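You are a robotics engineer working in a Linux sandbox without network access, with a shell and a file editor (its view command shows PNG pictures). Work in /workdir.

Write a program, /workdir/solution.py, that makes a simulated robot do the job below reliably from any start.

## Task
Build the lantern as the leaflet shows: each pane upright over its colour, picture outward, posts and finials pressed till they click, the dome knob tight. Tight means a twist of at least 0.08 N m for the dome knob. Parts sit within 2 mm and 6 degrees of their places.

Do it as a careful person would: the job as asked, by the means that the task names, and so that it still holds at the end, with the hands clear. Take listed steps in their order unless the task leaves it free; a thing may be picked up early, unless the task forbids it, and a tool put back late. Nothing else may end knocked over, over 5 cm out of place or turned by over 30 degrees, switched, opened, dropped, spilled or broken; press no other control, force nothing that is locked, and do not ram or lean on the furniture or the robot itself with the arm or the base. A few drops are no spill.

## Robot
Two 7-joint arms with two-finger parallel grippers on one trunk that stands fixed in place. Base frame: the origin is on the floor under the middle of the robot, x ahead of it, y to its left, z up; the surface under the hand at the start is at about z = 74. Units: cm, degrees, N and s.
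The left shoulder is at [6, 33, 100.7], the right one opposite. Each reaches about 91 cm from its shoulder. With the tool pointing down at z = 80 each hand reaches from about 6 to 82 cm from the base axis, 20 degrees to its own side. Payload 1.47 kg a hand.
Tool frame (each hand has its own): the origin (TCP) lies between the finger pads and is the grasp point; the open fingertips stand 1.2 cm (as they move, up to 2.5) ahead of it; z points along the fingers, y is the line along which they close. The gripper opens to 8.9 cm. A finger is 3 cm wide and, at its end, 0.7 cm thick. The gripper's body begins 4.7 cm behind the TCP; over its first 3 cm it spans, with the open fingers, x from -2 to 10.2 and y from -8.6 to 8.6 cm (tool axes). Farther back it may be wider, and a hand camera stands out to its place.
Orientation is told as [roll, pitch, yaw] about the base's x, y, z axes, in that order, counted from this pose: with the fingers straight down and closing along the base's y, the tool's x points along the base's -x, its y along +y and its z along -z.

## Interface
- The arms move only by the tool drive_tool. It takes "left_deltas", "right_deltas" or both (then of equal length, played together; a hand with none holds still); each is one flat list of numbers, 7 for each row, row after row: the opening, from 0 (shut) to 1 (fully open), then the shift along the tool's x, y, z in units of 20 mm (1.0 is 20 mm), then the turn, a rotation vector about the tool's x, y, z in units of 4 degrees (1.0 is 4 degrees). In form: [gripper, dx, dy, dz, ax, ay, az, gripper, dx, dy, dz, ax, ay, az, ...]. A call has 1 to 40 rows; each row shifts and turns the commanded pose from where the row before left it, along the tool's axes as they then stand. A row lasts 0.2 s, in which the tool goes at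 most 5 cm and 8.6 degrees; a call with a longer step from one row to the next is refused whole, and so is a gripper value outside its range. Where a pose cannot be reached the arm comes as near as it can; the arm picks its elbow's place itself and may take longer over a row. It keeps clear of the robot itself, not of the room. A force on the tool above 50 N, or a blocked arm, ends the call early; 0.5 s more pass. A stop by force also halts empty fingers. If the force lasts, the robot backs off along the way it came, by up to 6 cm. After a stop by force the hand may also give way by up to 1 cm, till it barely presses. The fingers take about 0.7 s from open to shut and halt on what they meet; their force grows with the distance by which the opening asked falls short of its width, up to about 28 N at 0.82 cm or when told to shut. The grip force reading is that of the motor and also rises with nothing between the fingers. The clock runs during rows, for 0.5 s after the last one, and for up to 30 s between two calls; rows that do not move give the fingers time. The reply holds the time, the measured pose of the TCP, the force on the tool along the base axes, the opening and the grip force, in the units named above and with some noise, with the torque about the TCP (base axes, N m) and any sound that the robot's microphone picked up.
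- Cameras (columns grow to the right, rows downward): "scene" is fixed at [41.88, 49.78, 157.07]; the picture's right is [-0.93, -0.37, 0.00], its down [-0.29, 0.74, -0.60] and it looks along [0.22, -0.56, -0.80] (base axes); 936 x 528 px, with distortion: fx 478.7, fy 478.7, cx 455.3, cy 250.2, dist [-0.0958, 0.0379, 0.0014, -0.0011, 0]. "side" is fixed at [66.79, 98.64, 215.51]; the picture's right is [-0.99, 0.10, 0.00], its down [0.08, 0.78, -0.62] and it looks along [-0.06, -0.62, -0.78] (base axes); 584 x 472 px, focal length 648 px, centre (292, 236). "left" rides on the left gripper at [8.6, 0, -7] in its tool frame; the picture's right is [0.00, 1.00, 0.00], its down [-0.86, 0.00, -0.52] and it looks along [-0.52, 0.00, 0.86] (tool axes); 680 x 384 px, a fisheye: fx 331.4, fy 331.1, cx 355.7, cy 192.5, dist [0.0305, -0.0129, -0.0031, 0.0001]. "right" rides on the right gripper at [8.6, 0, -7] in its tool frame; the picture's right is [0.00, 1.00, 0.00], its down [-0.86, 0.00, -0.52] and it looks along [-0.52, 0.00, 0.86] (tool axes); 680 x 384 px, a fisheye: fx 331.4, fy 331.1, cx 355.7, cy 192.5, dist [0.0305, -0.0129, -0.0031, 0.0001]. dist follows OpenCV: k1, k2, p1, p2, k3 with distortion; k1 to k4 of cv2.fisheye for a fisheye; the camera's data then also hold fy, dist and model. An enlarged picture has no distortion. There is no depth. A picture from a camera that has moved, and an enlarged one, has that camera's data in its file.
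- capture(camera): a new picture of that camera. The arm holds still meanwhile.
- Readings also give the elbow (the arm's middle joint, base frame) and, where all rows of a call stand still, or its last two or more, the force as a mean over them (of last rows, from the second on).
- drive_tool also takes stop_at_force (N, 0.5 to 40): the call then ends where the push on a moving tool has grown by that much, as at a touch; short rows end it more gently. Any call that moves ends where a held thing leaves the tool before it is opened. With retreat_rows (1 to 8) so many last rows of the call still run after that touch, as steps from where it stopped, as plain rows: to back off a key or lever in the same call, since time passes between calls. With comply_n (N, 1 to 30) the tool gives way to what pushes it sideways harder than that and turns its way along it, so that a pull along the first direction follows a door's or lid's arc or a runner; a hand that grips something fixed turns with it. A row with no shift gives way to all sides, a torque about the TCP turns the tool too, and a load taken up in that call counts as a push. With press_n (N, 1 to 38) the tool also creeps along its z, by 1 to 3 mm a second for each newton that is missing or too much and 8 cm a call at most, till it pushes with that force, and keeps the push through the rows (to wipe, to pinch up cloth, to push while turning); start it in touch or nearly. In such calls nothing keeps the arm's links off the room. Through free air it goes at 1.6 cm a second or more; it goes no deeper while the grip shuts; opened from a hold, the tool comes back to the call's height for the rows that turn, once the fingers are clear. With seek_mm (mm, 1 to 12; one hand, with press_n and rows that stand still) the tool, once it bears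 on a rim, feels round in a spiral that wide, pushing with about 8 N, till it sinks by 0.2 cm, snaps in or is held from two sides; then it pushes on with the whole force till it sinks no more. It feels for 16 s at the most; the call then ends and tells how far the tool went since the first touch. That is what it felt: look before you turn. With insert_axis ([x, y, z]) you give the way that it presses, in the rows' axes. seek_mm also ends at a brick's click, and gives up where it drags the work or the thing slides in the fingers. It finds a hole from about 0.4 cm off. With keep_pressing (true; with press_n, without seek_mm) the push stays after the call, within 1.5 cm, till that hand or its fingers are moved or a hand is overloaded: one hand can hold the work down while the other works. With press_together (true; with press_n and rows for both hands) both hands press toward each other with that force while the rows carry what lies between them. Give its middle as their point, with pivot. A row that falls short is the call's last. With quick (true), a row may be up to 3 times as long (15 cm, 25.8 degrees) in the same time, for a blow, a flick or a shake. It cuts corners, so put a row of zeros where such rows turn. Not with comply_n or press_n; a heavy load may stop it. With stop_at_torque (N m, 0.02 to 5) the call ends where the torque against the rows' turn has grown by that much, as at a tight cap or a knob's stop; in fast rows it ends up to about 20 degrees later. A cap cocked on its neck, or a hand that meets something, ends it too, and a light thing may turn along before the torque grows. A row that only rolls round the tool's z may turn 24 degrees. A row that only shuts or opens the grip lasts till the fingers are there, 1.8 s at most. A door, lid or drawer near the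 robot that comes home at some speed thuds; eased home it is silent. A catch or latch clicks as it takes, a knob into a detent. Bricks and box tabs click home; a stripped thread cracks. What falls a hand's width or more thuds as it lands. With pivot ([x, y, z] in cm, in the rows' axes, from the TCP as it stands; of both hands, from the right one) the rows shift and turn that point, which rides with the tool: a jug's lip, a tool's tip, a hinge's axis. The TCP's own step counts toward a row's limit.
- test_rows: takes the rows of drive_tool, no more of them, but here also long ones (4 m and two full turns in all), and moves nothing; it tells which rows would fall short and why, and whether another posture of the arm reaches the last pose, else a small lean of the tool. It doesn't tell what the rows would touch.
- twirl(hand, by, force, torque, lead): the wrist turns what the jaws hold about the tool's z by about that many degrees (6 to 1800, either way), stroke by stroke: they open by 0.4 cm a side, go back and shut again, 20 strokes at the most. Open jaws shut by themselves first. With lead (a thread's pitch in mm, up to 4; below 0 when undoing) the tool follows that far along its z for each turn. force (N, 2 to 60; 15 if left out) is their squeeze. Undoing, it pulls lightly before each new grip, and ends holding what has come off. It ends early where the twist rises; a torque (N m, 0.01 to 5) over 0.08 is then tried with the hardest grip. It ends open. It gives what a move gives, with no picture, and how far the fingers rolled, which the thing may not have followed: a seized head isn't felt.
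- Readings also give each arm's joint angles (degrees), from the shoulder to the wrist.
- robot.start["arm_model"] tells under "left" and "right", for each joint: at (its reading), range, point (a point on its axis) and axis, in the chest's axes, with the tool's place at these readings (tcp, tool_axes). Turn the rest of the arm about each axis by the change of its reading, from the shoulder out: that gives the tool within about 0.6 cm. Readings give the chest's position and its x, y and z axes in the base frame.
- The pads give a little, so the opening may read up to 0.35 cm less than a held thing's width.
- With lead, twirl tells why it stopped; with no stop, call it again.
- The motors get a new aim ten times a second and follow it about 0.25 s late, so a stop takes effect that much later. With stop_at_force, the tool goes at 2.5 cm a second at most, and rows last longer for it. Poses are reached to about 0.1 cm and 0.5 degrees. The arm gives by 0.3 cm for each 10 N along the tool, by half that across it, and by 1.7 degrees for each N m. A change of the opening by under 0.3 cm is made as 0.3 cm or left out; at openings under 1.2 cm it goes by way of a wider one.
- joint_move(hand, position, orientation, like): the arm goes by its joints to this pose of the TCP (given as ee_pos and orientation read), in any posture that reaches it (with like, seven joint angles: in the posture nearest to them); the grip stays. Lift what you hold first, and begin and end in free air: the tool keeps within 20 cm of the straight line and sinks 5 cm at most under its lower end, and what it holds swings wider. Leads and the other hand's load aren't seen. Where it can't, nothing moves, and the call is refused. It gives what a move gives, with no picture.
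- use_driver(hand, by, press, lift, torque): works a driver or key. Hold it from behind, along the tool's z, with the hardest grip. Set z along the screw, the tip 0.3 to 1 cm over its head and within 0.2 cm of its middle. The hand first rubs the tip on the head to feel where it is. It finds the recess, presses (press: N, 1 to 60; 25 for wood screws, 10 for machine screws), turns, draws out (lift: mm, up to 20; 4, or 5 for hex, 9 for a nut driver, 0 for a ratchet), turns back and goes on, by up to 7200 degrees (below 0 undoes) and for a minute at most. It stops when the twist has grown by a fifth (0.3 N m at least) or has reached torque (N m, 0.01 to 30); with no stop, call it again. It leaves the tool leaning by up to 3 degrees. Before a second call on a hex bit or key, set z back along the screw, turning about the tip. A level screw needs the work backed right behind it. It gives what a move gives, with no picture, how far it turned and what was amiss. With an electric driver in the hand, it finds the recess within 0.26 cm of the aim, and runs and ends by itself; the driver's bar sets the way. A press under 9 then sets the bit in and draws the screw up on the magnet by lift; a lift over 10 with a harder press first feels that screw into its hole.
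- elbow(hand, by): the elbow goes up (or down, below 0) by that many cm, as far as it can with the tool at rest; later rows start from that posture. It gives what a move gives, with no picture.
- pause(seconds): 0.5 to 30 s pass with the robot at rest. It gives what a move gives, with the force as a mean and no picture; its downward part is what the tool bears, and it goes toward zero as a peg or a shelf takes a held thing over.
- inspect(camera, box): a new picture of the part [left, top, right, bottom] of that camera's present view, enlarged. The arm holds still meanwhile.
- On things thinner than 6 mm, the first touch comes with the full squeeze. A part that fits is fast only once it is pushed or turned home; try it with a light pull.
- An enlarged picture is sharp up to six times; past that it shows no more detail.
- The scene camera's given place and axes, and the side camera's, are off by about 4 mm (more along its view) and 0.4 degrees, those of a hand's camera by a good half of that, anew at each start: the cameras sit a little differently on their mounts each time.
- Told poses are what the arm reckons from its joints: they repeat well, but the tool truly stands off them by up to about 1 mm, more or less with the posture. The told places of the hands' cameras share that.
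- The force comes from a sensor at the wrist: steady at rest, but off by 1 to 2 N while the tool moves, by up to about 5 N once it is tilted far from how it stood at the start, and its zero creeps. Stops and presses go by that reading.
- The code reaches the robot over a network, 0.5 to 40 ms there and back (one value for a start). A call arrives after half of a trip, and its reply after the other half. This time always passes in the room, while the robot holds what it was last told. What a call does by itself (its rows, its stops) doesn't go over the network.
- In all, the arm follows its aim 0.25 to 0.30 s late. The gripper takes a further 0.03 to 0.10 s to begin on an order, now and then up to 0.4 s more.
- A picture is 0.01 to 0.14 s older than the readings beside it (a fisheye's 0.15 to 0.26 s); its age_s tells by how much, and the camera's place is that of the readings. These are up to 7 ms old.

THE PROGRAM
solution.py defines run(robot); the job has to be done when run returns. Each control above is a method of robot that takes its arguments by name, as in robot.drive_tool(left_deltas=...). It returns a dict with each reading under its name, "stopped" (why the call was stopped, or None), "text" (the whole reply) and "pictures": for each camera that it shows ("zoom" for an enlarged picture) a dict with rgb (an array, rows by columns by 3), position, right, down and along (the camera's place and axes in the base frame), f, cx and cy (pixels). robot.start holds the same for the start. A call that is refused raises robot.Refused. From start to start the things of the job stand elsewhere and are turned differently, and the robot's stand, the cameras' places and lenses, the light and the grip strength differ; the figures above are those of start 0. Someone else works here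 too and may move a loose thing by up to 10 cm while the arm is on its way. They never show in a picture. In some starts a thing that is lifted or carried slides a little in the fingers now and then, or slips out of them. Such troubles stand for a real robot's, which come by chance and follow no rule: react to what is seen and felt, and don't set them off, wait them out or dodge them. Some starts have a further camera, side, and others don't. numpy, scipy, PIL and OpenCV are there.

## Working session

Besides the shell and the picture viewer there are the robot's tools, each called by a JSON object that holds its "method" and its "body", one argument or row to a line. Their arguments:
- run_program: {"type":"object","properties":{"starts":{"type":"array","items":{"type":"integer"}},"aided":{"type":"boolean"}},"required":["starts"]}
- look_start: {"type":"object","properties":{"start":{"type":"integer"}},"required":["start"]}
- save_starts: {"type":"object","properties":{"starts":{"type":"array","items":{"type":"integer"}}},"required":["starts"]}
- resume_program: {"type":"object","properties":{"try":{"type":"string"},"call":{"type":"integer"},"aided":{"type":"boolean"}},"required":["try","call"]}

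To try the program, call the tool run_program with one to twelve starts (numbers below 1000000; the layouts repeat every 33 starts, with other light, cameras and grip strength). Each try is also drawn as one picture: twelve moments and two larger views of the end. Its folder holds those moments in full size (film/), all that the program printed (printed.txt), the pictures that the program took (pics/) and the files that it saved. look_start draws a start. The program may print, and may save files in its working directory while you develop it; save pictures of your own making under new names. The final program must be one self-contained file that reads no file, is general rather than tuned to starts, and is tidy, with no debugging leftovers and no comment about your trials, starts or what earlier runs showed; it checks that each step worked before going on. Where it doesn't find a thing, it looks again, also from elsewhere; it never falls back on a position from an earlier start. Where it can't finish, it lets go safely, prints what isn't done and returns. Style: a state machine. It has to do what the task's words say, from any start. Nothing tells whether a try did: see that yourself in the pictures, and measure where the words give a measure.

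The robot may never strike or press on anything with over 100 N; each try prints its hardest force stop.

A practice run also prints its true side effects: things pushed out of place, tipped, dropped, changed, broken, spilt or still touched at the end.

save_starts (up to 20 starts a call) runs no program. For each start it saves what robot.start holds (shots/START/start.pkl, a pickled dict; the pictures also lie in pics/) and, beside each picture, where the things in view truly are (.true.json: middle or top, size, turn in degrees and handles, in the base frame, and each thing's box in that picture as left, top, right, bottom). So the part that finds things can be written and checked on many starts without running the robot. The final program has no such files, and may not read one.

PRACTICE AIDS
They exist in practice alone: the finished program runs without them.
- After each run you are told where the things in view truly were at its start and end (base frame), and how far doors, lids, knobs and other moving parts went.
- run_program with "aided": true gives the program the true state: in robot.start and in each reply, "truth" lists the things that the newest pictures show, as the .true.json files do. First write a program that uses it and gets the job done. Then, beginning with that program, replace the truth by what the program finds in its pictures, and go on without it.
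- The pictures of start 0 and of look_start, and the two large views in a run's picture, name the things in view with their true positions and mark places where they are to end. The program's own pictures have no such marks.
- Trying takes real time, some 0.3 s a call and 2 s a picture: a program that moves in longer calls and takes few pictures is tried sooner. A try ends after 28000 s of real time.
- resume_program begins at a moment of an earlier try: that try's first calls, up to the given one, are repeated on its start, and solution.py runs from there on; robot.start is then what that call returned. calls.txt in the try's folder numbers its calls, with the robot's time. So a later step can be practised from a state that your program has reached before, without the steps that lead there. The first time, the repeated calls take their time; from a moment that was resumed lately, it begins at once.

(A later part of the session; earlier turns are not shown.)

{"method": "run_program", "body": {
  "starts": [500,501,502,503,504,505,506,507,508,509,510,511]
}}

```text
start 500: the program ran to its end; ended at 1999 s after 1185 calls; force stops 0; side effects: ln finial on the floor; picture: runs/032_start500/film.png
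truly, at the start (base frame, cm): battery tea light middle [42.2, 9.6, 76.6], turned -21.0 degrees; blue pane middle [63.8, 22.3, 80.3], turned -90.0 degrees; green pane middle [47.8, 22.3, 80.3], turned -90.0 degrees; yellow pane middle [63.8, 32.7, 80.3], turned -90.0 degrees; red pane middle [47.8, 32.7, 80.3], turned -90.0 degrees; lantern roof middle [57.0, -20.2, 77.6], turned -90.0 degrees; grooved post middle [69.0, -7.7, 80.8], turned -90.0 degrees; grooved post middle [69.0, -12.9, 80.8], turned -90.0 degrees; grooved post middle [69.0, -18.1, 80.8], turned -90.0 degrees; grooved post middle [69.0, -23.3, 80.8], turned -90.0 degrees; corner finial middle [71.0, 1.0, 75.7], turned -31.0 degrees; corner finial middle [48.4, 10.9, 75.7], turned 17.0 degrees; corner finial middle [48.5, 3.7, 75.7], turned 15.0 degrees; corner finial middle [59.6, -6.3, 75.7], turned -38.0 degrees; dome knob middle [48.0, -6.9, 76.2], turned 29.0 degrees; front pane rack middle [48.0, 27.5, 75.9], turned -90.0 degrees
truly, at the end (base frame, cm): battery tea light middle [58.9, 6.0, 77.6], turned -19.0 degrees; blue pane middle [63.5, 6.0, 81.7], turned 90.0 degrees; green pane middle [58.8, 10.7, 81.7], turned -180.0 degrees; yellow pane middle [58.8, 1.3, 81.7], turned 0.0 degrees; red pane middle [54.2, 6.0, 81.7], turned -89.0 degrees; lantern roof middle [58.9, 6.0, 88.8], turned 1.0 degrees; grooved post middle [63.6, 10.7, 81.3], turned -180.0 degrees; grooved post middle [63.6, 1.3, 81.3], turned 0.0 degrees; grooved post middle [54.1, 10.7, 81.3], turned 0.0 degrees; grooved post middle [54.2, 1.3, 81.3], turned 1.0 degrees; corner finial middle [63.6, 1.4, 88.9], turned -98.0 degrees; corner finial middle [63.5, 10.8, 88.9], turned 71.0 degrees; corner finial middle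 [54.1, 10.7, 88.9], turned 132.0 degrees; corner finial middle [-11.6, 43.0, 0.9], turned -114.0 degrees; dome knob middle [48.0, -6.9, 76.2], turned 29.0 degrees; front pane rack middle [48.0, 27.5, 75.9], turned -90.0 degrees
pick: the tea light is not where it was
join: the finial is not to be made out in the fingers
join: the finial slipped out of the fingers
survey: the finial is not to be seen
choose: the finial is not to be seen or not to be gripped
survey: the finial is not to be seen
choose: the finial is not where it was
choose: the finial is not to be seen or not to be gripped
choose: the finial is not to be seen or not to be gripped
[1185 calls, 181 views, 2514s real, t=1998]

start 501: the program ran to its end; ended at 1995 s after 1153 calls; force stops 0; side effects: pressed on side table with the arm or base; picture: runs/032_start501/film.png
truly, at the start (base frame, cm): battery tea light middle [51.7, 5.0, 76.6], turned -178.0 degrees; blue pane middle [68.8, 17.3, 80.3], turned -90.0 degrees; green pane middle [52.8, 17.3, 80.3], turned -90.0 degrees; yellow pane middle [68.8, 27.7, 80.3], turned -90.0 degrees; red pane middle [52.8, 27.7, 80.3], turned -90.0 degrees; lantern roof middle [62.0, -25.2, 77.6], turned -90.0 degrees; grooved post middle [74.0, -12.7, 80.8], turned -90.0 degrees; grooved post middle [74.0, -17.9, 80.8], turned -90.0 degrees; grooved post middle [74.0, -23.1, 80.8], turned -90.0 degrees; grooved post middle [74.0, -28.3, 80.8], turned -90.0 degrees; corner finial middle [73.1, -4.1, 75.7], turned -24.0 degrees; corner finial middle [73.6, 0.7, 75.7], turned 20.0 degrees; corner finial middle [47.8, -1.2, 75.7], turned 66.0 degrees; corner finial middle [46.6, -22.3, 75.7], turned 75.0 degrees; dome knob middle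 [55.0, -15.6, 76.2], turned -121.0 degrees; front pane rack middle [53.0, 22.5, 75.9], turned -90.0 degrees
truly, at the end (base frame, cm): battery tea light middle [63.9, 1.3, 77.6], turned -88.0 degrees; blue pane middle [68.7, 1.3, 81.7], turned 91.0 degrees; green pane middle [63.9, 5.9, 81.7], turned -180.0 degrees; yellow pane middle [64.0, -3.4, 81.7], turned 0.0 degrees; red pane middle [59.3, 1.3, 81.7], turned -90.0 degrees; lantern roof middle [64.0, 1.3, 88.8], turned 1.0 degrees; grooved post middle [68.7, 6.0, 81.3], turned -179.0 degrees; grooved post middle [68.7, -3.4, 81.3], turned 180.0 degrees; grooved post middle [59.3, 5.9, 81.3], turned 1.0 degrees; grooved post middle [59.3, -3.5, 81.3], turned 0.0 degrees; corner finial middle [68.8, -3.3, 88.9], turned 55.0 degrees; corner finial middle [59.4, -3.6, 88.9], turned -93.0 degrees; corner finial middle [68.6, 6.1, 88.9], turned 179.0 degrees; corner finial middle [59.2, 5.8, 88.9], turned 1.0 degrees; dome knob middle [64.0, 1.3, 92.5], turned -85.0 degrees; front pane rack middle [52.8, 22.5, 75.9], turned -89.0 degrees
The lantern is built.
[1153 calls, 148 views, 2666s real, t=1995]

start 502: the program ran to its end; ended at 2405 s after 1409 calls; force stops 0; side effects: none; picture: runs/032_start502/film.png
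truly, at the start (base frame, cm): battery tea light middle [47.9, 6.2, 76.6], turned 19.0 degrees; blue pane middle [68.8, 22.3, 80.3], turned -90.0 degrees; green pane middle [52.8, 22.3, 80.3], turned -90.0 degrees; yellow pane middle [68.8, 32.7, 80.3], turned -90.0 degrees; red pane middle [52.8, 32.7, 80.3], turned -90.0 degrees; lantern roof middle [62.0, -20.2, 77.6], turned -90.0 degrees; grooved post middle [74.0, -7.7, 80.8], turned -90.0 degrees; grooved post middle [74.0, -12.9, 80.8], turned -90.0 degrees; grooved post middle [74.0, -18.1, 80.8], turned -90.0 degrees; grooved post middle [74.0, -23.3, 80.8], turned -90.0 degrees; corner finial middle [49.0, -1.2, 75.7], turned 69.0 degrees; corner finial middle [66.9, -2.9, 75.7], turned -20.0 degrees; corner finial middle [42.3, -22.0, 74.7], turned 94.0 degrees; corner finial middle [49.6, -27.6, 75.7], turned 101.0 degrees; dome knob middle [51.6, -11.3, 76.2], turned 125.0 degrees; front pane rack middle [53.0, 27.5, 75.9], turned -90.0 degrees
truly, at the end (base frame, cm): battery tea light middle [63.9, 6.1, 77.6], turned -132.0 degrees; blue pane middle [68.5, 5.9, 81.7], turned 88.0 degrees; green pane middle [64.0, 10.8, 81.7], turned 178.0 degrees; yellow pane middle [63.7, 1.3, 81.7], turned -2.0 degrees; red pane middle [59.2, 6.1, 81.7], turned -92.0 degrees; lantern roof middle [63.8, 6.0, 88.8], turned 89.0 degrees; grooved post middle [68.7, 10.6, 81.3], turned -92.0 degrees; grooved post middle [68.4, 1.2, 81.3], turned 178.0 degrees; grooved post middle [59.3, 10.9, 81.3], turned 178.0 degrees; grooved post middle [59.0, 1.5, 81.3], turned -1.0 degrees; corner finial middle [68.5, 1.3, 88.9], turned 86.0 degrees; corner finial middle [68.6, 10.7, 88.9], turned -16.0 degrees; corner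 finial middle [59.1, 1.4, 88.9], turned -30.0 degrees; corner finial middle [59.2, 10.8, 88.9], turned 36.0 degrees; dome knob middle [63.8, 6.0, 92.5], turned 32.0 degrees; front pane rack middle [53.0, 27.5, 75.9], turned -90.0 degrees
pick: the fingers met something on their way
survey: the base is not to be seen
set_down: the finial slipped out of the fingers
The lantern is built.
[1409 calls, 175 views, 3189s real, t=2405]

start 503: the program ran to its end; ended at 846 s after 630 calls; force stops 0; side effects: ln red pane is still touched; picture: runs/032_start503/film.png
truly, at the start (base frame, cm): battery tea light middle [37.7, 3.0, 76.6], turned 6.0 degrees; blue pane middle [53.8, 12.3, 80.3], turned -90.0 degrees; green pane middle [37.8, 12.3, 80.3], turned -90.0 degrees; yellow pane middle [53.8, 22.7, 80.3], turned -90.0 degrees; red pane middle [37.8, 22.7, 80.3], turned -90.0 degrees; lantern roof middle [42.2, -34.8, 77.6], turned -102.0 degrees; grooved post middle [59.0, -17.7, 80.8], turned -90.0 degrees; grooved post middle [59.0, -22.9, 80.8], turned -90.0 degrees; grooved post middle [59.0, -28.1, 80.8], turned -90.0 degrees; grooved post middle [59.0, -33.3, 80.8], turned -90.0 degrees; corner finial middle [28.0, -22.3, 74.9], turned -172.0 degrees; corner finial middle [32.3, -15.1, 75.7], turned 58.0 degrees; corner finial middle [32.4, -6.4, 75.7], turned 9.0 degrees; corner finial middle [52.9, -15.3, 75.7], turned 55.0 degrees; dome knob middle [42.2, -19.1, 76.2], turned -113.0 degrees; front pane rack middle [38.0, 17.5, 75.9], turned -90.0 degrees
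truly, at the end (base frame, cm): battery tea light middle [48.9, -4.0, 77.6], turned 94.0 degrees; blue pane middle [53.6, -4.0, 81.7], turned 90.0 degrees; green pane middle [48.9, 0.7, 81.7], turned -180.0 degrees; yellow pane middle [53.8, 22.7, 80.3], turned -90.0 degrees; red pane middle [37.9, 22.7, 81.7], turned -90.0 degrees; lantern roof middle [42.2, -34.8, 77.6], turned -102.0 degrees; grooved post middle [53.6, 0.7, 81.3], turned 0.0 degrees; grooved post middle [53.7, -8.7, 81.3], turned 0.0 degrees; grooved post middle [44.2, 0.7, 81.3], turned 1.0 degrees; grooved post middle [44.3, -8.7, 81.3], turned 0.0 degrees; corner finial middle [33.3, -26.2, 76.2], turned -161.0 degrees; corner finial middle [32.3, -15.1, 75.7], turned 58.0 degrees; corner finial middle [32.4, -6.4, 75.7], turned 9.0 degrees; corner finial middle [51.5, -22.0, 76.2], turned -66.0 degrees; dome knob middle [42.2, -19.1, 76.2], turned -113.0 degrees; front pane rack middle [38.0, 17.5, 75.9], turned -90.0 degrees
join: the right hand finds no way
choose: the pane is not to be seen or not to be gripped
choose: the pane is not to be seen or not to be gripped
choose: the pane is not to be seen or not to be gripped
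choose: the pane is not to be seen or not to be gripped
[630 calls, 78 views, 1176s real, t=844]

start 504: the program ran to its end; ended at 1932 s after 1112 calls; force stops 0; side effects: none; picture: runs/032_start504/film.png
truly, at the start (base frame, cm): battery tea light middle [47.5, 1.2, 76.6], turned 81.0 degrees; blue pane middle [63.8, 17.3, 80.3], turned -90.0 degrees; green pane middle [47.8, 17.3, 80.3], turned -90.0 degrees; yellow pane middle [63.8, 27.7, 80.3], turned -90.0 degrees; red pane middle [47.8, 27.7, 80.3], turned -90.0 degrees; lantern roof middle [57.0, -25.2, 77.6], turned -90.0 degrees; grooved post middle [69.0, -12.7, 80.8], turned -90.0 degrees; grooved post middle [69.0, -17.9, 80.8], turned -90.0 degrees; grooved post middle [69.0, -23.1, 80.8], turned -90.0 degrees; grooved post middle [69.0, -28.3, 80.8], turned -90.0 degrees; corner finial middle [42.9, -3.1, 75.7], turned 60.0 degrees; corner finial middle [41.6, -10.5, 75.7], turned 28.0 degrees; corner finial middle [44.4, -31.2, 75.7], turned -61.0 degrees; corner finial middle [61.7, -15.7, 75.7], turned -47.0 degrees; dome knob middle [50.1, -16.2, 76.2], turned -124.0 degrees; front pane rack middle [48.0, 22.5, 75.9], turned -90.0 degrees
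truly, at the end (base frame, cm): battery tea light middle [58.6, 1.0, 77.6], turned -79.0 degrees; blue pane middle [63.3, 0.5, 81.7], turned 83.0 degrees; green pane middle [59.2, 5.7, 81.7], turned 172.0 degrees; yellow pane middle [58.0, -3.6, 81.7], turned -7.0 degrees; red pane middle [53.9, 1.6, 81.7], turned -97.0 degrees; lantern roof middle [58.7, 1.0, 88.8], turned -96.0 degrees; grooved post middle [63.9, 5.1, 81.3], turned 173.0 degrees; grooved post middle [62.7, -4.2, 81.3], turned -7.0 degrees; grooved post middle [54.6, 6.3, 81.3], turned -7.0 degrees; grooved post middle [53.4, -3.0, 81.3], turned -7.0 degrees; corner finial middle [62.8, -4.2, 88.9], turned -4.0 degrees; corner finial middle [63.9, 5.2, 88.9], turned -99.0 degrees; corner finial middle [54.5, 6.2, 88.9], turned -31.0 degrees; corner finial middle [53.5, -3.1, 88.9], turned -4.0 degrees; dome knob middle [58.7, 1.0, 92.5], turned 29.0 degrees; front pane rack middle [48.0, 22.5, 75.9], turned -90.0 degrees
pick: the roof is not where it was
The lantern is built.
[1112 calls, 152 views, 2690s real, t=1932]

start 505: the program ran to its end; ended at 1907 s after 1275 calls; force stops 0; side effects: none; picture: runs/032_start505/film.png
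truly, at the start (base frame, cm): battery tea light middle [62.1, 4.4, 76.6], turned -72.0 degrees; blue pane middle [53.8, 17.3, 80.3], turned -90.0 degrees; green pane middle [37.8, 17.3, 80.3], turned -90.0 degrees; yellow pane middle [53.8, 27.7, 80.3], turned -90.0 degrees; red pane middle [37.8, 27.7, 80.3], turned -90.0 degrees; lantern roof middle [44.9, -23.2, 77.6], turned 61.0 degrees; grooved post middle [59.0, -12.7, 80.8], turned -90.0 degrees; grooved post middle [59.0, -17.9, 80.8], turned -90.0 degrees; grooved post middle [59.0, -23.1, 80.8], turned -90.0 degrees; grooved post middle [59.0, -28.3, 80.8], turned -90.0 degrees; corner finial middle [32.5, 10.0, 75.7], turned -34.0 degrees; corner finial middle [41.3, -8.4, 75.7], turned 44.0 degrees; corner finial middle [53.0, -10.8, 75.7], turned 39.0 degrees; corner finial middle [30.4, -11.4, 75.7], turned -60.0 degrees; dome knob middle [47.2, -10.6, 76.2], turned 134.0 degrees; post rack middle [59.0, -20.5, 75.5], turned -90.0 degrees
truly, at the end (base frame, cm): battery tea light middle [49.2, 0.8, 77.6], turned 45.0 degrees; blue pane middle [53.9, 0.8, 81.7], turned 89.0 degrees; green pane middle [49.3, 5.6, 81.7], turned 179.0 degrees; yellow pane middle [49.2, -3.8, 81.7], turned -1.0 degrees; red pane middle [44.5, 1.0, 81.7], turned -91.0 degrees; lantern roof middle [49.2, 0.9, 88.8], turned -180.0 degrees; grooved post middle [54.0, 5.5, 81.3], turned -1.0 degrees; grooved post middle [53.9, -3.9, 81.3], turned -1.0 degrees; grooved post middle [44.6, 5.7, 81.3], turned -1.0 degrees; grooved post middle [44.5, -3.7, 81.3], turned -180.0 degrees; corner finial middle [44.6, -3.8, 88.9], turned 51.0 degrees; corner finial middle [54.0, -3.8, 88.9], turned -76.0 degrees; corner finial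 middle [53.9, 5.6, 88.9], turned 136.0 degrees; corner finial middle [44.5, 5.6, 88.9], turned 75.0 degrees; dome knob middle [49.2, 0.9, 92.5], turned 170.0 degrees; front pane rack middle [38.0, 22.5, 75.9], turned -90.0 degrees
pick: the right hand falls short of its goal
set_down: the left hand was stopped on its way
The lantern is built.
[1275 calls, 149 views, 2858s real, t=1906]

start 506: the program ran to its end; ended at 2111 s after 1196 calls; force stops 0; side effects: none; picture: runs/032_start506/film.png
truly, at the start (base frame, cm): battery tea light middle [45.7, 0.3, 76.6], turned 8.0 degrees; blue pane middle [63.8, 12.3, 80.3], turned -90.0 degrees; green pane middle [47.8, 12.3, 80.3], turned -90.0 degrees; yellow pane middle [63.8, 22.7, 80.3], turned -90.0 degrees; red pane middle [47.8, 22.7, 80.3], turned -90.0 degrees; lantern roof middle [57.0, -30.2, 77.6], turned -90.0 degrees; grooved post middle [69.0, -17.7, 80.8], turned -90.0 degrees; grooved post middle [69.0, -22.9, 80.8], turned -90.0 degrees; grooved post middle [69.0, -28.1, 80.8], turned -90.0 degrees; grooved post middle [69.0, -33.3, 80.8], turned -90.0 degrees; corner finial middle [75.9, 0.6, 74.9], turned -74.0 degrees; corner finial middle [40.6, -37.3, 75.7], turned 11.0 degrees; corner finial middle [41.7, -15.5, 75.7], turned -3.0 degrees; corner finial middle [46.0, -37.0, 75.7], turned 100.0 degrees; dome knob middle [48.4, -18.8, 76.2], turned 165.0 degrees; front pane rack middle [48.0, 17.5, 75.9], turned -90.0 degrees
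truly, at the end (base frame, cm): battery tea light middle [59.0, -3.9, 77.6], turned -56.0 degrees; blue pane middle [63.7, -4.5, 81.7], turned 82.0 degrees; green pane middle [59.6, 0.7, 81.7], turned 172.0 degrees; yellow pane middle [58.4, -8.6, 81.7], turned -8.0 degrees; red pane middle [54.4, -3.3, 81.7], turned -98.0 degrees; lantern roof middle [59.0, -3.9, 88.8], turned -7.0 degrees; grooved post middle [64.3, 0.1, 81.3], turned 172.0 degrees; grooved post middle [63.0, -9.2, 81.3], turned -8.0 degrees; grooved post middle [55.0, 1.4, 81.3], turned -7.0 degrees; grooved post middle [53.7, -7.9, 81.3], turned -8.0 degrees; corner finial middle [63.1, -9.1, 88.9], turned 9.0 degrees; corner finial middle [54.9, 1.3, 88.9], turned -36.0 degrees; corner finial middle [64.2, 0.2, 88.9], turned -9.0 degrees; corner finial middle [53.8, -8.0, 88.9], turned 24.0 degrees; dome knob middle [59.0, -3.9, 92.5], turned -93.0 degrees; front pane rack middle [48.0, 17.5, 75.9], turned -90.0 degrees
pick: the tea light is not where it was
join: the tea light slipped out of the fingers
join: the dome knob slipped out of the fingers
The lantern is built.
[1196 calls, 171 views, 2883s real, t=2111]

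start 507: the program ran to its end; ended at 1852 s after 1096 calls; force stops 0; side effects: none; picture: runs/032_start507/film.png
truly, at the start (base frame, cm): battery tea light middle [40.5, -11.5, 76.6], turned -81.0 degrees; blue pane middle [63.8, 17.3, 80.3], turned -90.0 degrees; green pane middle [47.8, 17.3, 80.3], turned -90.0 degrees; yellow pane middle [63.8, 27.7, 80.3], turned -90.0 degrees; red pane middle [47.8, 27.7, 80.3], turned -90.0 degrees; lantern roof middle [55.6, -28.9, 77.6], turned 88.0 degrees; grooved post middle [69.0, -12.7, 80.8], turned -90.0 degrees; grooved post middle [69.0, -17.9, 80.8], turned -90.0 degrees; grooved post middle [69.0, -23.1, 80.8], turned -90.0 degrees; grooved post middle [69.0, -28.3, 80.8], turned -90.0 degrees; corner finial middle [64.2, -11.1, 75.7], turned -69.0 degrees; corner finial middle [45.0, -7.6, 75.7], turned 104.0 degrees; corner finial middle [42.6, -27.5, 75.7], turned 95.0 degrees; corner finial middle [40.8, 0.0, 75.7], turned 2.0 degrees; dome knob middle [55.1, -15.1, 76.2], turned 25.0 degrees; front pane rack middle [48.0, 22.5, 75.9], turned -90.0 degrees
truly, at the end (base frame, cm): battery tea light middle [59.0, 1.0, 77.6], turned 34.0 degrees; blue pane middle [63.6, 0.6, 81.7], turned 84.0 degrees; green pane middle [59.5, 5.7, 81.7], turned 174.0 degrees; yellow pane middle [58.5, -3.6, 81.7], turned -6.0 degrees; red pane middle [54.3, 1.5, 81.7], turned -96.0 degrees; lantern roof middle [59.0, 1.0, 88.8], turned 175.0 degrees; grooved post middle [64.2, 5.2, 81.3], turned 174.0 degrees; grooved post middle [63.1, -4.1, 81.3], turned -6.0 degrees; grooved post middle [54.8, 6.2, 81.3], turned 173.0 degrees; grooved post middle [53.8, -3.1, 81.3], turned -6.0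 degrees; corner finial middle [53.9, -3.2, 88.9], turned 28.0 degrees; corner finial middle [63.2, -4.1, 88.9], turned -110.0 degrees; corner finial middle [54.7, 6.2, 88.9], turned -34.0 degrees; corner finial middle [64.1, 5.3, 88.9], turned -66.0 degrees; dome knob middle [59.0, 1.0, 92.5], turned -166.0 degrees; front pane rack middle [47.8, 22.5, 75.9], turned -90.0 degrees
The lantern is built.
[1096 calls, 145 views, 2538s real, t=1852]

start 508: the program ran to its end; ended at 1976 s after 1197 calls; force stops 0; side effects: none; picture: runs/032_start508/film.png
truly, at the start (base frame, cm): battery tea light middle [47.5, -15.3, 76.6], turned 77.0 degrees; blue pane middle [68.8, 12.3, 80.3], turned -90.0 degrees; green pane middle [52.8, 12.3, 80.3], turned -90.0 degrees; yellow pane middle [68.8, 22.7, 80.3], turned -90.0 degrees; red pane middle [52.8, 22.7, 80.3], turned -90.0 degrees; lantern roof middle [59.5, -35.5, 77.6], turned -88.0 degrees; grooved post middle [74.0, -17.7, 80.8], turned -90.0 degrees; grooved post middle [74.0, -22.9, 80.8], turned -90.0 degrees; grooved post middle [74.0, -28.1, 80.8], turned -90.0 degrees; grooved post middle [74.0, -33.3, 80.8], turned -90.0 degrees; corner finial middle [42.2, -22.6, 74.9], turned -4.0 degrees; corner finial middle [53.6, -1.0, 75.7], turned 79.0 degrees; corner finial middle [49.8, -39.2, 74.9], turned -94.0 degrees; corner finial middle [45.5, -2.8, 75.7], turned 28.0 degrees; dome knob middle [55.2, -19.5, 76.2], turned 109.0 degrees; front pane rack middle [53.0, 17.5, 75.9], turned -90.0 degrees
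truly, at the end (base frame, cm): battery tea light middle [63.9, -4.0, 77.6], turned -162.0 degrees; blue pane middle [68.6, -4.1, 81.7], turned 90.0 degrees; green pane middle [63.9, 0.7, 81.7], turned 180.0 degrees; yellow pane middle [63.9, -8.7, 81.7], turned 0.0 degrees; red pane middle [59.2, -4.0, 81.7], turned -90.0 degrees; lantern roof middle [63.9, -4.0, 88.8], turned 91.0 degrees; grooved post middle [68.6, -8.8, 81.3], turned -91.0 degrees; grooved post middle [68.6, 0.6, 81.3], turned 179.0 degrees; grooved post middle [59.2, 0.7, 81.3], turned 0.0 degrees; grooved post middle [59.2, -8.7, 81.3], turned -1.0 degrees; corner finial middle [59.3, -8.8, 88.9], turned 31.0 degrees; corner finial middle [68.6, 0.7, 88.9], turned -106.0 degrees; corner finial middle [68.7, -8.7, 88.9], turned -117.0 degrees; corner finial middle [59.2, 0.6, 88.9], turned 6.0 degrees; dome knob middle [63.9, -4.0, 92.5], turned 6.0 degrees; front pane rack middle [52.9, 17.5, 75.9], turned -90.0 degrees
pick: the finial is not where it was
The lantern is built.
[1197 calls, 155 views, 2790s real, t=1976]

start 509: the program ran to its end; ended at 2568 s after 1595 calls; force stops 0; side effects: none; picture: runs/032_start509/film.png
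truly, at the start (base frame, cm): battery tea light middle [44.2, 6.2, 76.6], turned -163.0 degrees; blue pane middle [58.8, 27.3, 80.3], turned -90.0 degrees; green pane middle [42.8, 27.3, 80.3], turned -90.0 degrees; yellow pane middle [58.8, 37.7, 80.3], turned -90.0 degrees; red pane middle [42.8, 37.7, 80.3], turned -90.0 degrees; lantern roof middle [50.4, -8.6, 77.6], turned -4.0 degrees; grooved post middle [64.0, -2.7, 80.8], turned -90.0 degrees; grooved post middle [64.0, -7.9, 80.8], turned -90.0 degrees; grooved post middle [64.0, -13.1, 80.8], turned -90.0 degrees; grooved post middle [64.0, -18.3, 80.8], turned -90.0 degrees; corner finial middle [37.9, 3.8, 75.7], turned 12.0 degrees; corner finial middle [33.1, 13.4, 74.9], turned 136.0 degrees; corner finial middle [36.9, 16.7, 75.7], turned -35.0 degrees; corner finial middle [34.9, -17.0, 75.7], turned 83.0 degrees; dome knob middle [40.4, -4.7, 76.2], turned 24.0 degrees; front pane rack middle [43.0, 32.5, 75.9], turned -90.0 degrees
truly, at the end (base frame, cm): battery tea light middle [54.0, 11.1, 77.6], turned 40.0 degrees; blue pane middle [58.7, 10.8, 81.7], turned 88.0 degrees; green pane middle [54.2, 15.8, 81.7], turned 178.0 degrees; yellow pane middle [53.8, 6.3, 81.7], turned -3.0 degrees; red pane middle [49.3, 11.3, 81.7], turned -92.0 degrees; lantern roof middle [54.0, 11.0, 88.8], turned 89.0 degrees; grooved post middle [58.9, 15.5, 81.3], turned 178.0 degrees; grooved post middle [58.5, 6.1, 81.3], turned -2.0 degrees; grooved post middle [49.5, 15.9, 81.3], turned -3.0 degrees; grooved post middle [49.1, 6.5, 81.3], turned -2.0 degrees; corner finial middle [58.8, 15.6, 88.9], turned 90.0 degrees; corner finial middle [49.4, 15.8, 88.9], turned 178.0 degrees; corner finial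 middle [49.2, 6.4, 88.9], turned -88.0 degrees; corner finial middle [58.6, 6.2, 88.9], turned -34.0 degrees; dome knob middle [54.0, 11.0, 92.5], turned 28.0 degrees; front pane rack middle [42.9, 32.5, 75.9], turned -90.0 degrees
join: the post does not go in
set_down: the finial slipped out of the fingers
pick: the right hand falls short of its goal
set_down: the finial slipped out of the fingers
pick: the fingers did not close well on the finial
The lantern is built.
[1595 calls, 190 views, 3466s real, t=2568]

start 510: the program ran to its end; ended at 2054 s after 1192 calls; force stops 0; side effects: none; picture: runs/032_start510/film.png
truly, at the start (base frame, cm): battery tea light middle [47.8, 0.2, 76.6], turned -64.0 degrees; blue pane middle [68.8, 12.3, 80.3], turned -90.0 degrees; green pane middle [52.8, 12.3, 80.3], turned -90.0 degrees; yellow pane middle [68.8, 22.7, 80.3], turned -90.0 degrees; red pane middle [52.8, 22.7, 80.3], turned -90.0 degrees; lantern roof middle [62.0, -30.2, 77.6], turned -90.0 degrees; grooved post middle [74.0, -17.7, 80.8], turned -90.0 degrees; grooved post middle [74.0, -22.9, 80.8], turned -90.0 degrees; grooved post middle [74.0, -28.1, 80.8], turned -90.0 degrees; grooved post middle [74.0, -33.3, 80.8], turned -90.0 degrees; corner finial middle [75.5, -6.0, 75.7], turned -30.0 degrees; corner finial middle [54.9, -10.4, 75.7], turned 98.0 degrees; corner finial middle [47.4, -30.4, 75.7], turned 105.0 degrees; corner finial middle [49.9, -9.8, 75.7], turned -21.0 degrees; dome knob middle [58.6, -20.1, 76.2], turned -82.0 degrees; front pane rack middle [53.0, 17.5, 75.9], turned -90.0 degrees
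truly, at the end (base frame, cm): battery tea light middle [63.9, -4.0, 77.6], turned 140.0 degrees; blue pane middle [68.5, -4.6, 81.7], turned 82.0 degrees; green pane middle [64.4, 0.7, 81.7], turned 173.0 degrees; yellow pane middle [63.2, -8.7, 81.7], turned -7.0 degrees; red pane middle [59.2, -3.3, 81.7], turned -97.0 degrees; lantern roof middle [63.9, -4.0, 88.8], turned 84.0 degrees; grooved post middle [67.9, -9.2, 81.3], turned -97.0 degrees; grooved post middle [69.1, 0.1, 81.3], turned 173.0 degrees; grooved post middle [59.8, 1.3, 81.3], turned -7.0 degrees; grooved post middle [58.6, -8.0, 81.3], turned -7.0 degrees; corner finial middle [69.1, 0.2, 88.9], turned 132.0 degrees; corner finial middle [68.0, -9.2, 88.9], turned -127.0 degrees; corner finial middle [58.7, -8.1, 88.9], turned -159.0 degrees; corner finial middle [59.7, 1.2, 88.9], turned -32.0 degrees; dome knob middle [63.9, -4.0, 92.5], turned -4.0 degrees; front pane rack middle [53.2, 17.5, 75.9], turned -90.0 degrees
set_down: the finial slipped out of the fingers
pick: the fingers did not close well on the finial
The lantern is built.
[1192 calls, 167 views, 2870s real, t=2054]

start 511: the program ran to its end; ended at 1997 s after 1210 calls; force stops 0; side effects: none; picture: runs/032_start511/film.png
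truly, at the start (base frame, cm): battery tea light middle [64.3, 10.3, 76.6], turned 87.0 degrees; blue pane middle [58.8, 22.3, 80.3], turned -90.0 degrees; green pane middle [42.8, 22.3, 80.3], turned -90.0 degrees; yellow pane middle [58.8, 32.7, 80.3], turned -90.0 degrees; red pane middle [42.8, 32.7, 80.3], turned -90.0 degrees; lantern roof middle [51.0, -22.0, 77.6], turned 155.0 degrees; grooved post middle [64.0, -7.7, 80.8], turned -90.0 degrees; grooved post middle [64.0, -12.9, 80.8], turned -90.0 degrees; grooved post middle [64.0, -18.1, 80.8], turned -90.0 degrees; grooved post middle [64.0, -23.3, 80.8], turned -90.0 degrees; corner finial middle [70.0, 0.9, 74.9], turned 24.0 degrees; corner finial middle [43.2, 5.6, 75.7], turned 101.0 degrees; corner finial middle [42.2, -3.5, 75.7], turned 90.0 degrees; corner finial middle [36.8, -24.2, 75.7], turned -24.0 degrees; dome knob middle [46.7, -9.1, 76.2], turned -94.0 degrees; post rack middle [64.0, -15.5, 75.5], turned -90.0 degrees
truly, at the end (base frame, cm): battery tea light middle [54.0, 5.9, 77.6], turned -150.0 degrees; blue pane middle [58.7, 6.0, 81.7], turned 93.0 degrees; green pane middle [53.8, 10.6, 81.7], turned -177.0 degrees; yellow pane middle [54.2, 1.2, 81.7], turned 2.0 degrees; red pane middle [49.3, 5.7, 81.7], turned -87.0 degrees; lantern roof middle [54.0, 5.9, 88.8], turned -86.0 degrees; grooved post middle [58.5, 10.8, 81.3], turned 2.0 degrees; grooved post middle [58.9, 1.4, 81.3], turned 2.0 degrees; grooved post middle [49.1, 10.4, 81.3], turned 3.0 degrees; grooved post middle [49.5, 1.0, 81.3], turned -178.0 degrees; corner finial middle [59.0, 1.5, 88.9], turned 160.0 degrees; corner finial middle [58.4, 10.9, 88.9], turned -44.0 degrees; corner finial middle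 [49.0, 10.3, 88.9], turned 3.0 degrees; corner finial middle [49.6, 0.9, 88.9], turned -71.0 degrees; dome knob middle [54.0, 5.9, 92.5], turned 9.0 degrees; front pane rack middle [42.9, 27.5, 75.9], turned -90.0 degrees
join: the pane slipped out of the fingers
join: the lantern is not where it was
The lantern is built.
[1210 calls, 157 views, 2785s real, t=1997]
```

```bash
cd /workdir; cat /tmp/l.sh; for s in 500 501 502 503 504 505 506 508 509 510 511; do echo "== $s"; grep -E "TROUBLE" runs/032_start$s/keep/log.txt | cut -c1-110; done
```

```text
#!/bin/bash
# l.sh START k before after : log around the k-th TROUBLE
L=$(ls -d /workdir/runs/*_start$1 | tail -1)/keep/log.txt
n=$(grep -n "TROUBLE" $L | sed -n ${2}p | cut -d: -f1); a=$((n-$3)); [ $a -lt 1 ] && a=1
sed -n "$a,$((n+$4))p" $L | grep -v "${5:-  follow \| x7 }" | cut -c1-${6:-200}
== 500
  67  146.2 !! TROUBLE the tea light is not where it was
 863 1398.2 !! TROUBLE the finial is not to be made out in the fingers
 930 1486.8 !! TROUBLE the finial slipped out of the fingers
 967 1553.2 !! TROUBLE the finial is not to be seen
1060 1728.7 !! TROUBLE the finial is not to be seen or not to be gripped
1088 1782.3 !! TROUBLE the finial is not to be seen
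1122 1864.5 !! TROUBLE the finial is not where it was
1151 1927.3 !! TROUBLE the finial is not to be seen or not to be gripped
1185 1998.5 !! TROUBLE the finial is not to be seen or not to be gripped
== 501
== 502
 705 1065.7 !! TROUBLE the fingers met something on their way
 734 1124.2 !! TROUBLE the base is not to be seen
1126 1775.1 !! TROUBLE the finial slipped out of the fingers
== 503
 510  806.6 !! TROUBLE the right hand finds no way
 540  815.1 !! TROUBLE the pane is not to be seen or not to be gripped
 570  824.7 !! TROUBLE the pane is not to be seen or not to be gripped
 600  834.6 !! TROUBLE the pane is not to be seen or not to be gripped
 630  844.2 !! TROUBLE the pane is not to be seen or not to be gripped
== 504
 565  889.6 !! TROUBLE the roof is not where it was
== 505
 543  892.7 !! TROUBLE the right hand falls short of its goal
 859 1418.8 !! TROUBLE the left hand was stopped on its way
== 506
  68  155.6 !! TROUBLE the tea light is not where it was
 114  243.6 !! TROUBLE the tea light slipped out of the fingers
1102 1790.7 !! TROUBLE the dome knob slipped out of the fingers
== 508
 110  206.9 !! TROUBLE the finial is not where it was
== 509
 277  446.5 !! TROUBLE the post does not go in
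 980 1354.8 !! TROUBLE the finial slipped out of the fingers
1033 1466.0 !! TROUBLE the right hand falls short of its goal
1086 1567.8 !! TROUBLE the finial slipped out of the fingers
1142 1672.2 !! TROUBLE the fingers did not close well on the finial
== 510
 156  307.1 !! TROUBLE the finial slipped out of the fingers
 971 1547.5 !! TROUBLE the fingers did not close well on the finial
== 511
 416  678.0 !! TROUBLE the pane slipped out of the fingers
 659 1066.4 !! TROUBLE the lantern is not where it was
```

```bash
cd /workdir; cat dev/src/10_arm.py
```

```text
# ---------------------------------------------------------------------------------------------
# The arms
# ---------------------------------------------------------------------------------------------

TOOL_DOWN = np.diag([-1.0, 1.0, -1.0])
FULL_OPENING = 8.9
GIVE = 0.01  # cm that a feeling hand moves aside for each N that pushes it sideways
LENS = frame(np.column_stack([Y, [-0.8558, 0, -0.5173], [-0.5173, 0, 0.8558]]), (8.57, 0, -7.1))


def aimed(turn, lean=0.0):
    """A rotation of the tool, pointing down. Below 0 it leans to the side of its camera."""
    return spin(Z * turn) @ spin(Y * lean) @ TOOL_DOWN


def fingertip(opening):
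    """How far ahead of the TCP the fingertips stand."""
    return float(np.sqrt(5.5 ** 2 - (opening / 2 - 0.9) ** 2) - 3.0)


def gripper(opening):
    """The gripper as boxes in the tool frame. The first SEEN_BOXES show in its camera's pictures."""
    tip, half = fingertip(opening), opening / 2
    finger = [(1.5, 0.0, 0.7, -3.9, 0.0), (0.75, 0.7, 1.35, -3.9, -0.8),
              (1.3, 0.2, 2.6, -5.8, -3.7), (1.3, 2.0, 5.2, -10.5, -5.3)]
    boxes = [box((-x, side * (half + inner), tip + back), (x, side * (half + outer), tip + front))
             for x, inner, outer, back, front in finger for side in (-1, 1)]
    boxes += [column(2.6, 5.2, -8.0, -4.7), column(3.75, 5.2, -19.0, -8.0),
              column(5.0, 5.0, -30.0, -19.0), box((-5.5, -1.6, -12.2), (-3.2, 1.6, -7.8)),
              box((7.3, -2.2, -10.2), (11.1, 2.2, -6.2)), box((3.7, -1.0, -13.0), (8.0, 1.0, -9.0))]
    return np.array(boxes)


SEEN_BOXES = 9


class Chain:
    """Kinematics of one arm, from the model that the robot gives."""

    def __init__(self, model, chest):
        self.at = np.array(model["at"])
        self.range = np.array(model["range"])
        self.points = apply(chest, model["point"])
        self.axes = unit(np.array(model["axis"]) @ chest[:3, :3].T)
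        tool = np.array(model["tool_axes"]).T
        self.tool = chest @ frame(axes(tool[:, 1], tool[:, 2]), model["tcp"])
        shoulder, elbow, wrist = self.points[[0, 3, 5]]
        self.shoulder = shoulder
        self.roll_sense = np.sign(self.axes[6] @ self.tool[:3, 2])
        self.length = norm(elbow - shoulder) + norm(wrist - elbow)
        local = apply(inv(self.tool), wrist)
        self.wrist_back, self.wrist_aside = -local[2], norm(local[:2])

    def forward(self, joints):
        """The tool's pose, and a point and the direction of every joint's axis."""
        pose, points, directions = np.eye(4), [], []
        for point, axis, change in zip(self.points, self.axes, joints - self.at):
            points.append(apply(pose, point))
            directions.append(pose[:3, :3] @ axis)
            rotation = spin(axis * change)
            pose = pose @ frame(rotation, point - rotation @ point)
        return pose @ self.tool, np.array(points), np.array(directions)

    def solve(self, goal, joints):
        """The joint angles next to the given ones that reach the goal, or None."""
        for _ in range(25):
            pose, points, directions = self.forward(joints)
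            error = np.r_[(goal[:3, 3] - pose[:3, 3]) / 25,
                          np.radians(spin_of(goal[:3, :3] @ pose[:3, :3].T))]
            if norm(error) < 0.004:
                return joints
            jacobian = np.vstack([np.cross(directions, pose[:3, 3] - points).T / 25, directions.T])
            step = jacobian.T @ np.linalg.solve(jacobian @ jacobian.T + 0.002 * np.eye(6), error)
            joints = joints + np.degrees(step) / max(1.0, np.abs(step).max() / 0.3)
        return None

    def follow(self, poses, joints):
        """The joint angles at the end of these poses, as far as they can be foreseen, or None."""
        for pose in poses[::-4][::-1]:
            joints = self.solve(pose, joints)
            if joints is None:
                break
        return joints

    def within_reach(self, pose):
        """The pose, drawn toward the shoulder if the arm is too short for it."""
        inward = unit(flat(self.shoulder - pose[:3, 3]))
        for _ in range(8):
            pose = moved(pose, inward * max(0.0, 1.5 - self.slack(pose)))
        return pose

    def slack(self, pose):
        """How many cm the arm has to spare in length with the tool at this pose."""
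        back = pose[:3, 3] - self.wrist_back * pose[:3, 2] - self.shoulder
        along = back @ pose[:3, 2]
        across = norm(back - along * pose[:3, 2]) - self.wrist_aside
        return self.length - float(np.hypot(along, across))

    def effort(self, *poses):
        """How awkward these poses are: with the arm stretched or folded, or the wrist near the
        end of its roll or bent back."""
        slack, *_, folded = sorted(self.slack(pose) for pose in poses * 2)
        if slack < 1.5 or folded > 43:
            return np.inf
        elbow = apply(inv(poses[0]), self.shoulder * (1, 1.35, 1.2)) + Z * self.wrist_back
        return (ramp(slack, 6, 1.5) - 0.02 * slack + 5 * ramp(folded, 31, 43)
                + 1.5 * ramp(abs(heading(elbow)), 45, 0) + 8 * ramp(angle(elbow, -Z), 95, 160))


def blend(start, goal, extra_roll=0.0, shift=4.0, turn=7.5):
    """Poses from start to goal in even steps: a straight line, the shortest tilt, and a roll."""
    tilt = arc(start[:3, 2], goal[:3, 2])
    roll = spin_of((spin(tilt) @ start[:3, :3]).T @ goal[:3, :3])[2] + extra_roll
    way = goal[:3, 3] - start[:3, 3]
    count = max(1, int(np.ceil(max(norm(way) / shift, np.hypot(norm(tilt), roll) / turn) - 1e-6)))
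    return [frame(spin(tilt * k) @ start[:3, :3] @ spin(Z * roll * k), start[:3, 3] + way * k)
            for k in np.arange(1, count + 1) / count]


def thinned(poses, count):
    """At most so many of the poses, evenly spread and with the last."""
    return poses[::-1 - len(poses) // count][::-1]


def leeway(pose):
    """The pose, after a roll to each side that an arm at the end of its range cannot make."""
    return [nudged(pose, (0, 0, 0, 0, 0, roll)) for roll in (-6, 6, 0)]


class Link:
    """The calls to the robot, with the newest readings and a count of the clicks heard."""

    def __init__(self, robot):
        self.robot = robot
        self.readings = dict(robot.start)
        self.clicks = 0

    def call(self, name, **arguments):
        try:
            reply = getattr(self.robot, name)(**arguments)
        except self.robot.Refused as refusal:
            raise Trouble(f"{name} was refused: {refusal}") from None
        if "t" in reply:
            self.readings = reply
        self.clicks += any(sound in str(reply.get("heard")) for sound in ("snap", "click"))
        return reply


class Hand:
    """One arm with its gripper and camera, and the part that it holds."""

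    def __init__(self, link, name):
        self.link, self.name = link, name
        self.side = 1 if name == "left" else -1
        start = link.readings
        chest = frame(np.array(start["chest axes"]).T, start["chest position"])
        self.chain = Chain(link.robot.start["arm_model"][name], chest)
        self.camera = link.call("capture", camera=name)["pictures"][name]
        self.mount, self.gain = np.eye(4), np.ones(3)
        self.opening = self.width
        self.part, self.hold, self.held_width = None, None, 0.0
        self.zero = np.zeros(3)
        self.parked = False

    def reading(self, key):
        return self.link.readings[f"{self.name}_{key}"]

    @property
    def pose(self):
        turn = Rotation.from_euler("xyz", self.reading("orientation"), degrees=True).as_matrix()
        return frame(turn @ TOOL_DOWN, self.reading("ee_pos"))

    @property
    def joints(self):
        return np.array(self.reading("joint angles"))

    @property
    def bent_back(self):
        """Whether the wrist is bent the unusual way, from which rows tend to wind the arm up."""
        return self.joints[5] < 0

    @property
    def width(self):
        return self.reading("finger_gap")

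    @property
    def body(self):
        """The boxes of the gripper, as wide as it is told to be, in the tool frame."""
        return gripper(self.width if self.part else self.opening)

    @property
    def load(self):
        """The boxes of the part that it holds, in the tool frame."""
        return self.hold @ self.part.shape.boxes if self.part else NO_BOXES

    @property
    def force(self):
        """The force on the tool since it was last tared."""
        mean = self.link.readings.get(f"{self.name}_mean force", self.reading("force"))
        return np.array(mean) - self.zero

    def tare(self):
        self.zero = self.zero + self.force

    def rows(self, poses):
        """The argument of drive_tool or test_rows that leads through these poses."""
        values = []
        for before, after in zip(poses, poses[1:]):
            step = inv(before) @ after
            values += [min(self.opening / FULL_OPENING, 1.0), *(step[:3, 3] / 2),
                       *(spin_of(step[:3, :3]) / 4)]
        return {f"{self.name}_deltas": [round(float(value), 6) for value in values]}

    def can_follow(self, poses):
        """Asks the robot whether the arm can go through these poses from where it is."""
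        with contextlib.suppress(Trouble):
            reply = self.link.call("test_rows", **self.rows([self.pose, *poses]))
            return "fall short" not in reply["text"]
        return False

    def drive(self, poses, rest=2, **options):
        """Goes through the poses and rests for some rows. Tells why it stopped early, if it did."""
        poses = [self.pose, *poses]
        poses += poses[-1:] * rest
        for first in range(0, len(poses) - 1, 40):
            reply = self.link.call("drive_tool", **self.rows(poses[first:first + 41]), **options)
            if self.part:
                self.part.pose = self.pose @ self.hold
                if self.width < self.held_width / 2:
                    part, self.part = self.part, None
                    raise Trouble(f"the {part.shape.name} slipped out of the fingers")
            if reply["stopped"]:
                return reply["stopped"]
        return None

    def swing(self, postures):
        """Goes by the joints through these postures."""
        for joints in postures:
            goal = self.chain.forward(joints)[0]
            turn = Rotation.from_matrix(goal[:3, :3] @ TOOL_DOWN).as_euler("xyz", degrees=True)
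            self.link.call("joint_move", hand=self.name, position=goal[:3, 3].tolist(),
                           orientation=turn.tolist(), like=joints.tolist())

    def shift(self, way, step=2.0, **options):
        return self.drive(blend(self.pose, moved(self.pose, way), shift=step), **options)

    def grip(self, opening):
        self.opening = opening
        self.drive([], rest=4)

    def let_go(self, opening, distance):
        """Opens the fingers and backs off along them."""
        self.part = None
        self.grip(min(opening, FULL_OPENING))
        self.drive(blend(self.pose, backed(self.pose, distance), shift=1.2), rest=4)

    def settle(self, goal, tolerance=0.04):
        """Makes a short move in free air, and corrects what error is left of it."""
        for _ in range(4):
            error = inv(goal) @ self.pose
            if norm(error[:3, 3]) < tolerance and norm(spin_of(error[:3, :3])) < 7 * tolerance:
                return
            if self.drive(blend(self.pose, goal, shift=0.5, turn=2.0), rest=3, stop_at_force=10):
                raise Trouble(f"the {self.name} hand has met something")
        if norm(goal[:3, 3] - self.pose[:3, 3]) > tolerance + 0.2:
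            raise Trouble(f"the {self.name} hand falls short of its goal")

    def feel_down(self, depth, limit, step=0.12):
        """Goes down step by step, giving way to the sides, till it is so deep, pushes with the
        limit or hears a click. Tells how much of the depth is left."""
        floor, clicks = self.pose[2, 3] - depth, self.link.clicks
        for _ in range(60):
            left, push = self.pose[2, 3] - floor, max(self.force[2], 0.0)
            if left < 0.04 or push > limit or self.link.clicks > clicks:
                break
            down = min(step, left + 0.02) + min(0.012 * push, 0.02 * (limit - push))
            guard = {"stop_at_force": limit + 2} if step > 0.25 else {}
            if self.shift(GIVE * flat(self.force) - Z * down, step=0.5, **guard) and not guard:
                break
        return self.pose[2, 3] - floor

    def ease(self):
        """Backs off upward till the tool no longer pushes."""
        for _ in range(6):
            if self.force[2] < 1.0:
                return
            self.shift(GIVE * flat(self.force) + Z * (0.04 * self.force[2] + 0.02))
```

```bash
cd /workdir; /tmp/l.sh 503 1 22 8 "view |x7|guess" 230
```

```text
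 495  789.9    view 68 right f=649
 495  789.9    fit base x1 support 0.83 [-0.01 -0.06  0.07] [ 0.3  0.1 -0.1]
 495  789.9    fit pane x1 support 0.79 [-0.01 -0.04 -0.02] [-0.3 -0.1 -0.2]
 495  789.9 CHOOSE [1069s]
 496  789.9    plan joining pane True 1s
 496  789.9 PICK [1070s] pane right JOIN [44.3 -4.1 76.8] cost 0.0 lean 0 w 0.3
 497  798.0    follow right 29 rows top 92 [37.5 22.7 90.1] [-97. -40. 149.  77.  19.  67. -40.]
 498  798.0    view 69 right f=692
 498  798.0    fit pane x1 support 0.70 [-0.    0.04 -0.  ] [-1.   0.1  0.1]
 498  798.0    fit pane x1 support 0.69 [-0.    0.04 -0.  ] [-1.1  0.1  0.1]
 501  805.3    grip 0.00 -> 0.29 [-0.5  0.1  0.3]
 502  806.6    short right [0.   0.05 1.18] [-99. -43. 152.  79.  18.  62. -39.] [-0.1  0.1 -0.3] t: 806.6 left_ee_pos: [32.98, 26.54, 113.05] left_orientation: [0.0, -24.4, -62.0] left_force: [-0.4, 0.3, 0.8] left_ft_torque: [0.0
 502  806.6 JOIN [1085s]
 503  806.6    test: right hand would fall short: row 1, 2 (row 1: the arm would meet the other arm; short by 1.7 cm and 0.0 degrees; another posture of the arm reaches the last pose)
 504  806.6    test: right hand would fall short: row 1, 2, 3 (row 1: the arm would meet the other arm; short by 2.2 cm and 0.0 degrees; another posture of the arm reaches the last pose)
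 505  806.6    test: right hand would fall short: row 1, 2, 3 (row 1: the arm would meet the other arm; short by 2.2 cm and 0.0 degrees; another posture of the arm reaches the last pose)
 506  806.6    test: right hand would fall short: row 1, 2, 3, 4 (row 1: the arm would meet the other arm; short by 2.8 cm and 0.0 degrees; another posture of the arm reaches the last pose)
 507  806.6    test: right hand would fall short: row 1, 2, 3, 4, 5 (row 1: the arm would meet the other arm; short by 2.8 cm and 0.0 degrees; another posture of the arm reaches the last pose)
 508  806.6    test: right hand would fall short: row 1, 2, 3, 4, 5 (row 1: the arm would meet the other arm; short by 3.4 cm and 0.0 degrees; another posture of the arm reaches the last pose)
 509  806.6    test: right hand would fall short: row 1, 2, 3, 4, 5, 6, 7 (row 1: the arm would meet the other arm; short by 1.9 cm and 0.0 degrees; another posture of the arm reaches the last pose)
 510  806.6    test: right hand would fall short: row 1, 2, 3, 4, 5, 6, 7, 8, 9, 10, 11, 12 (row 1: the arm would meet the other arm; short by 3.5 cm and 0.0 degrees; another posture of the arm reaches the last pose)
 510  806.6    fly right False 3s [44.3 -4.1 99. ] lean 0 cam 90 [-99. -43. 152.  79.  18.  62. -39.] slack 18.5
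 510  806.6 !! TROUBLE the right hand finds no way
 510  806.6 RECOVER [1087s]
 512  808.7    short right [0. 0. 2.] [-99. -43. 152.  79.  18.  62. -39.] [-0.   0.1 -0.4] t: 808.7 left_ee_pos: [32.98, 26.54, 113.05] left_orientation: [0.0, -24.4, -62.0] left_force: [-0.3, 0.4, 0.8] left_ft_torque: [-0.01, -0
 513  809.5    short right [0. 0. 2.] [-99. -43. 152.  79.  18.  62. -39.] [-0.1  0.2 -0.4] t: 809.5 left_ee_pos: [32.98, 26.54, 113.05] left_orientation: [0.0, -24.4, -62.0] left_force: [-0.4, 0.4, 0.8] left_ft_torque: [0.0, -0.0
 514  810.3    short right [0. 0. 2.] [-99. -43. 152.  79.  18.  62. -39.] [-0.   0.1 -0.4] t: 810.3 left_ee_pos: [32.98, 26.54, 113.05] left_orientation: [0.0, -24.4, -62.0] left_force: [-0.3, 0.4, 0.9] left_ft_torque: [0.0, -0.0
 515  811.0    short right [0. 0. 2.] [-99. -43. 152.  79.  18.  62. -39.] [ 0.1  0.  -0.3] t: 811.0 left_ee_pos: [32.98, 26.54, 113.05] left_orientation: [0.0, -24.4, -62.0] left_force: [-0.3, 0.4, 0.9] left_ft_torque: [0.0, -0.0
 516  811.8    short right [0. 0. 2.] [-99. -43. 152.  79.  18.  62. -39.] [-0.1  0.3 -0.5] t: 811.8 left_ee_pos: [32.98, 26.54, 113.05] left_orientation: [0.0, -24.4, -62.0] left_force: [-0.2, 0.2, 1.0] left_ft_torque: [0.02, -0.
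 517  812.6    short right [0. 0. 2.] [-99. -43. 152.  79.  18.  62. -39.] [-0.1  0.2 -0.3] t: 812.6 left_ee_pos: [32.98, 26.54, 113.05] left_orientation: [0.0, -24.4, -62.0] left_force: [-0.2, 0.4, 0.9] left_ft_torque: [-0.01, -0
 518  813.4    short right [0. 0. 2.] [-99. -43. 152.  79.  18.  62. -39.] [-0.   0.3 -0.3] t: 813.4 left_ee_pos: [32.98, 26.54, 113.05] left_orientation: [0.0, -24.4, -62.0] left_force: [-0.2, 0.4, 0.9] left_ft_torque: [-0.01, -0
```

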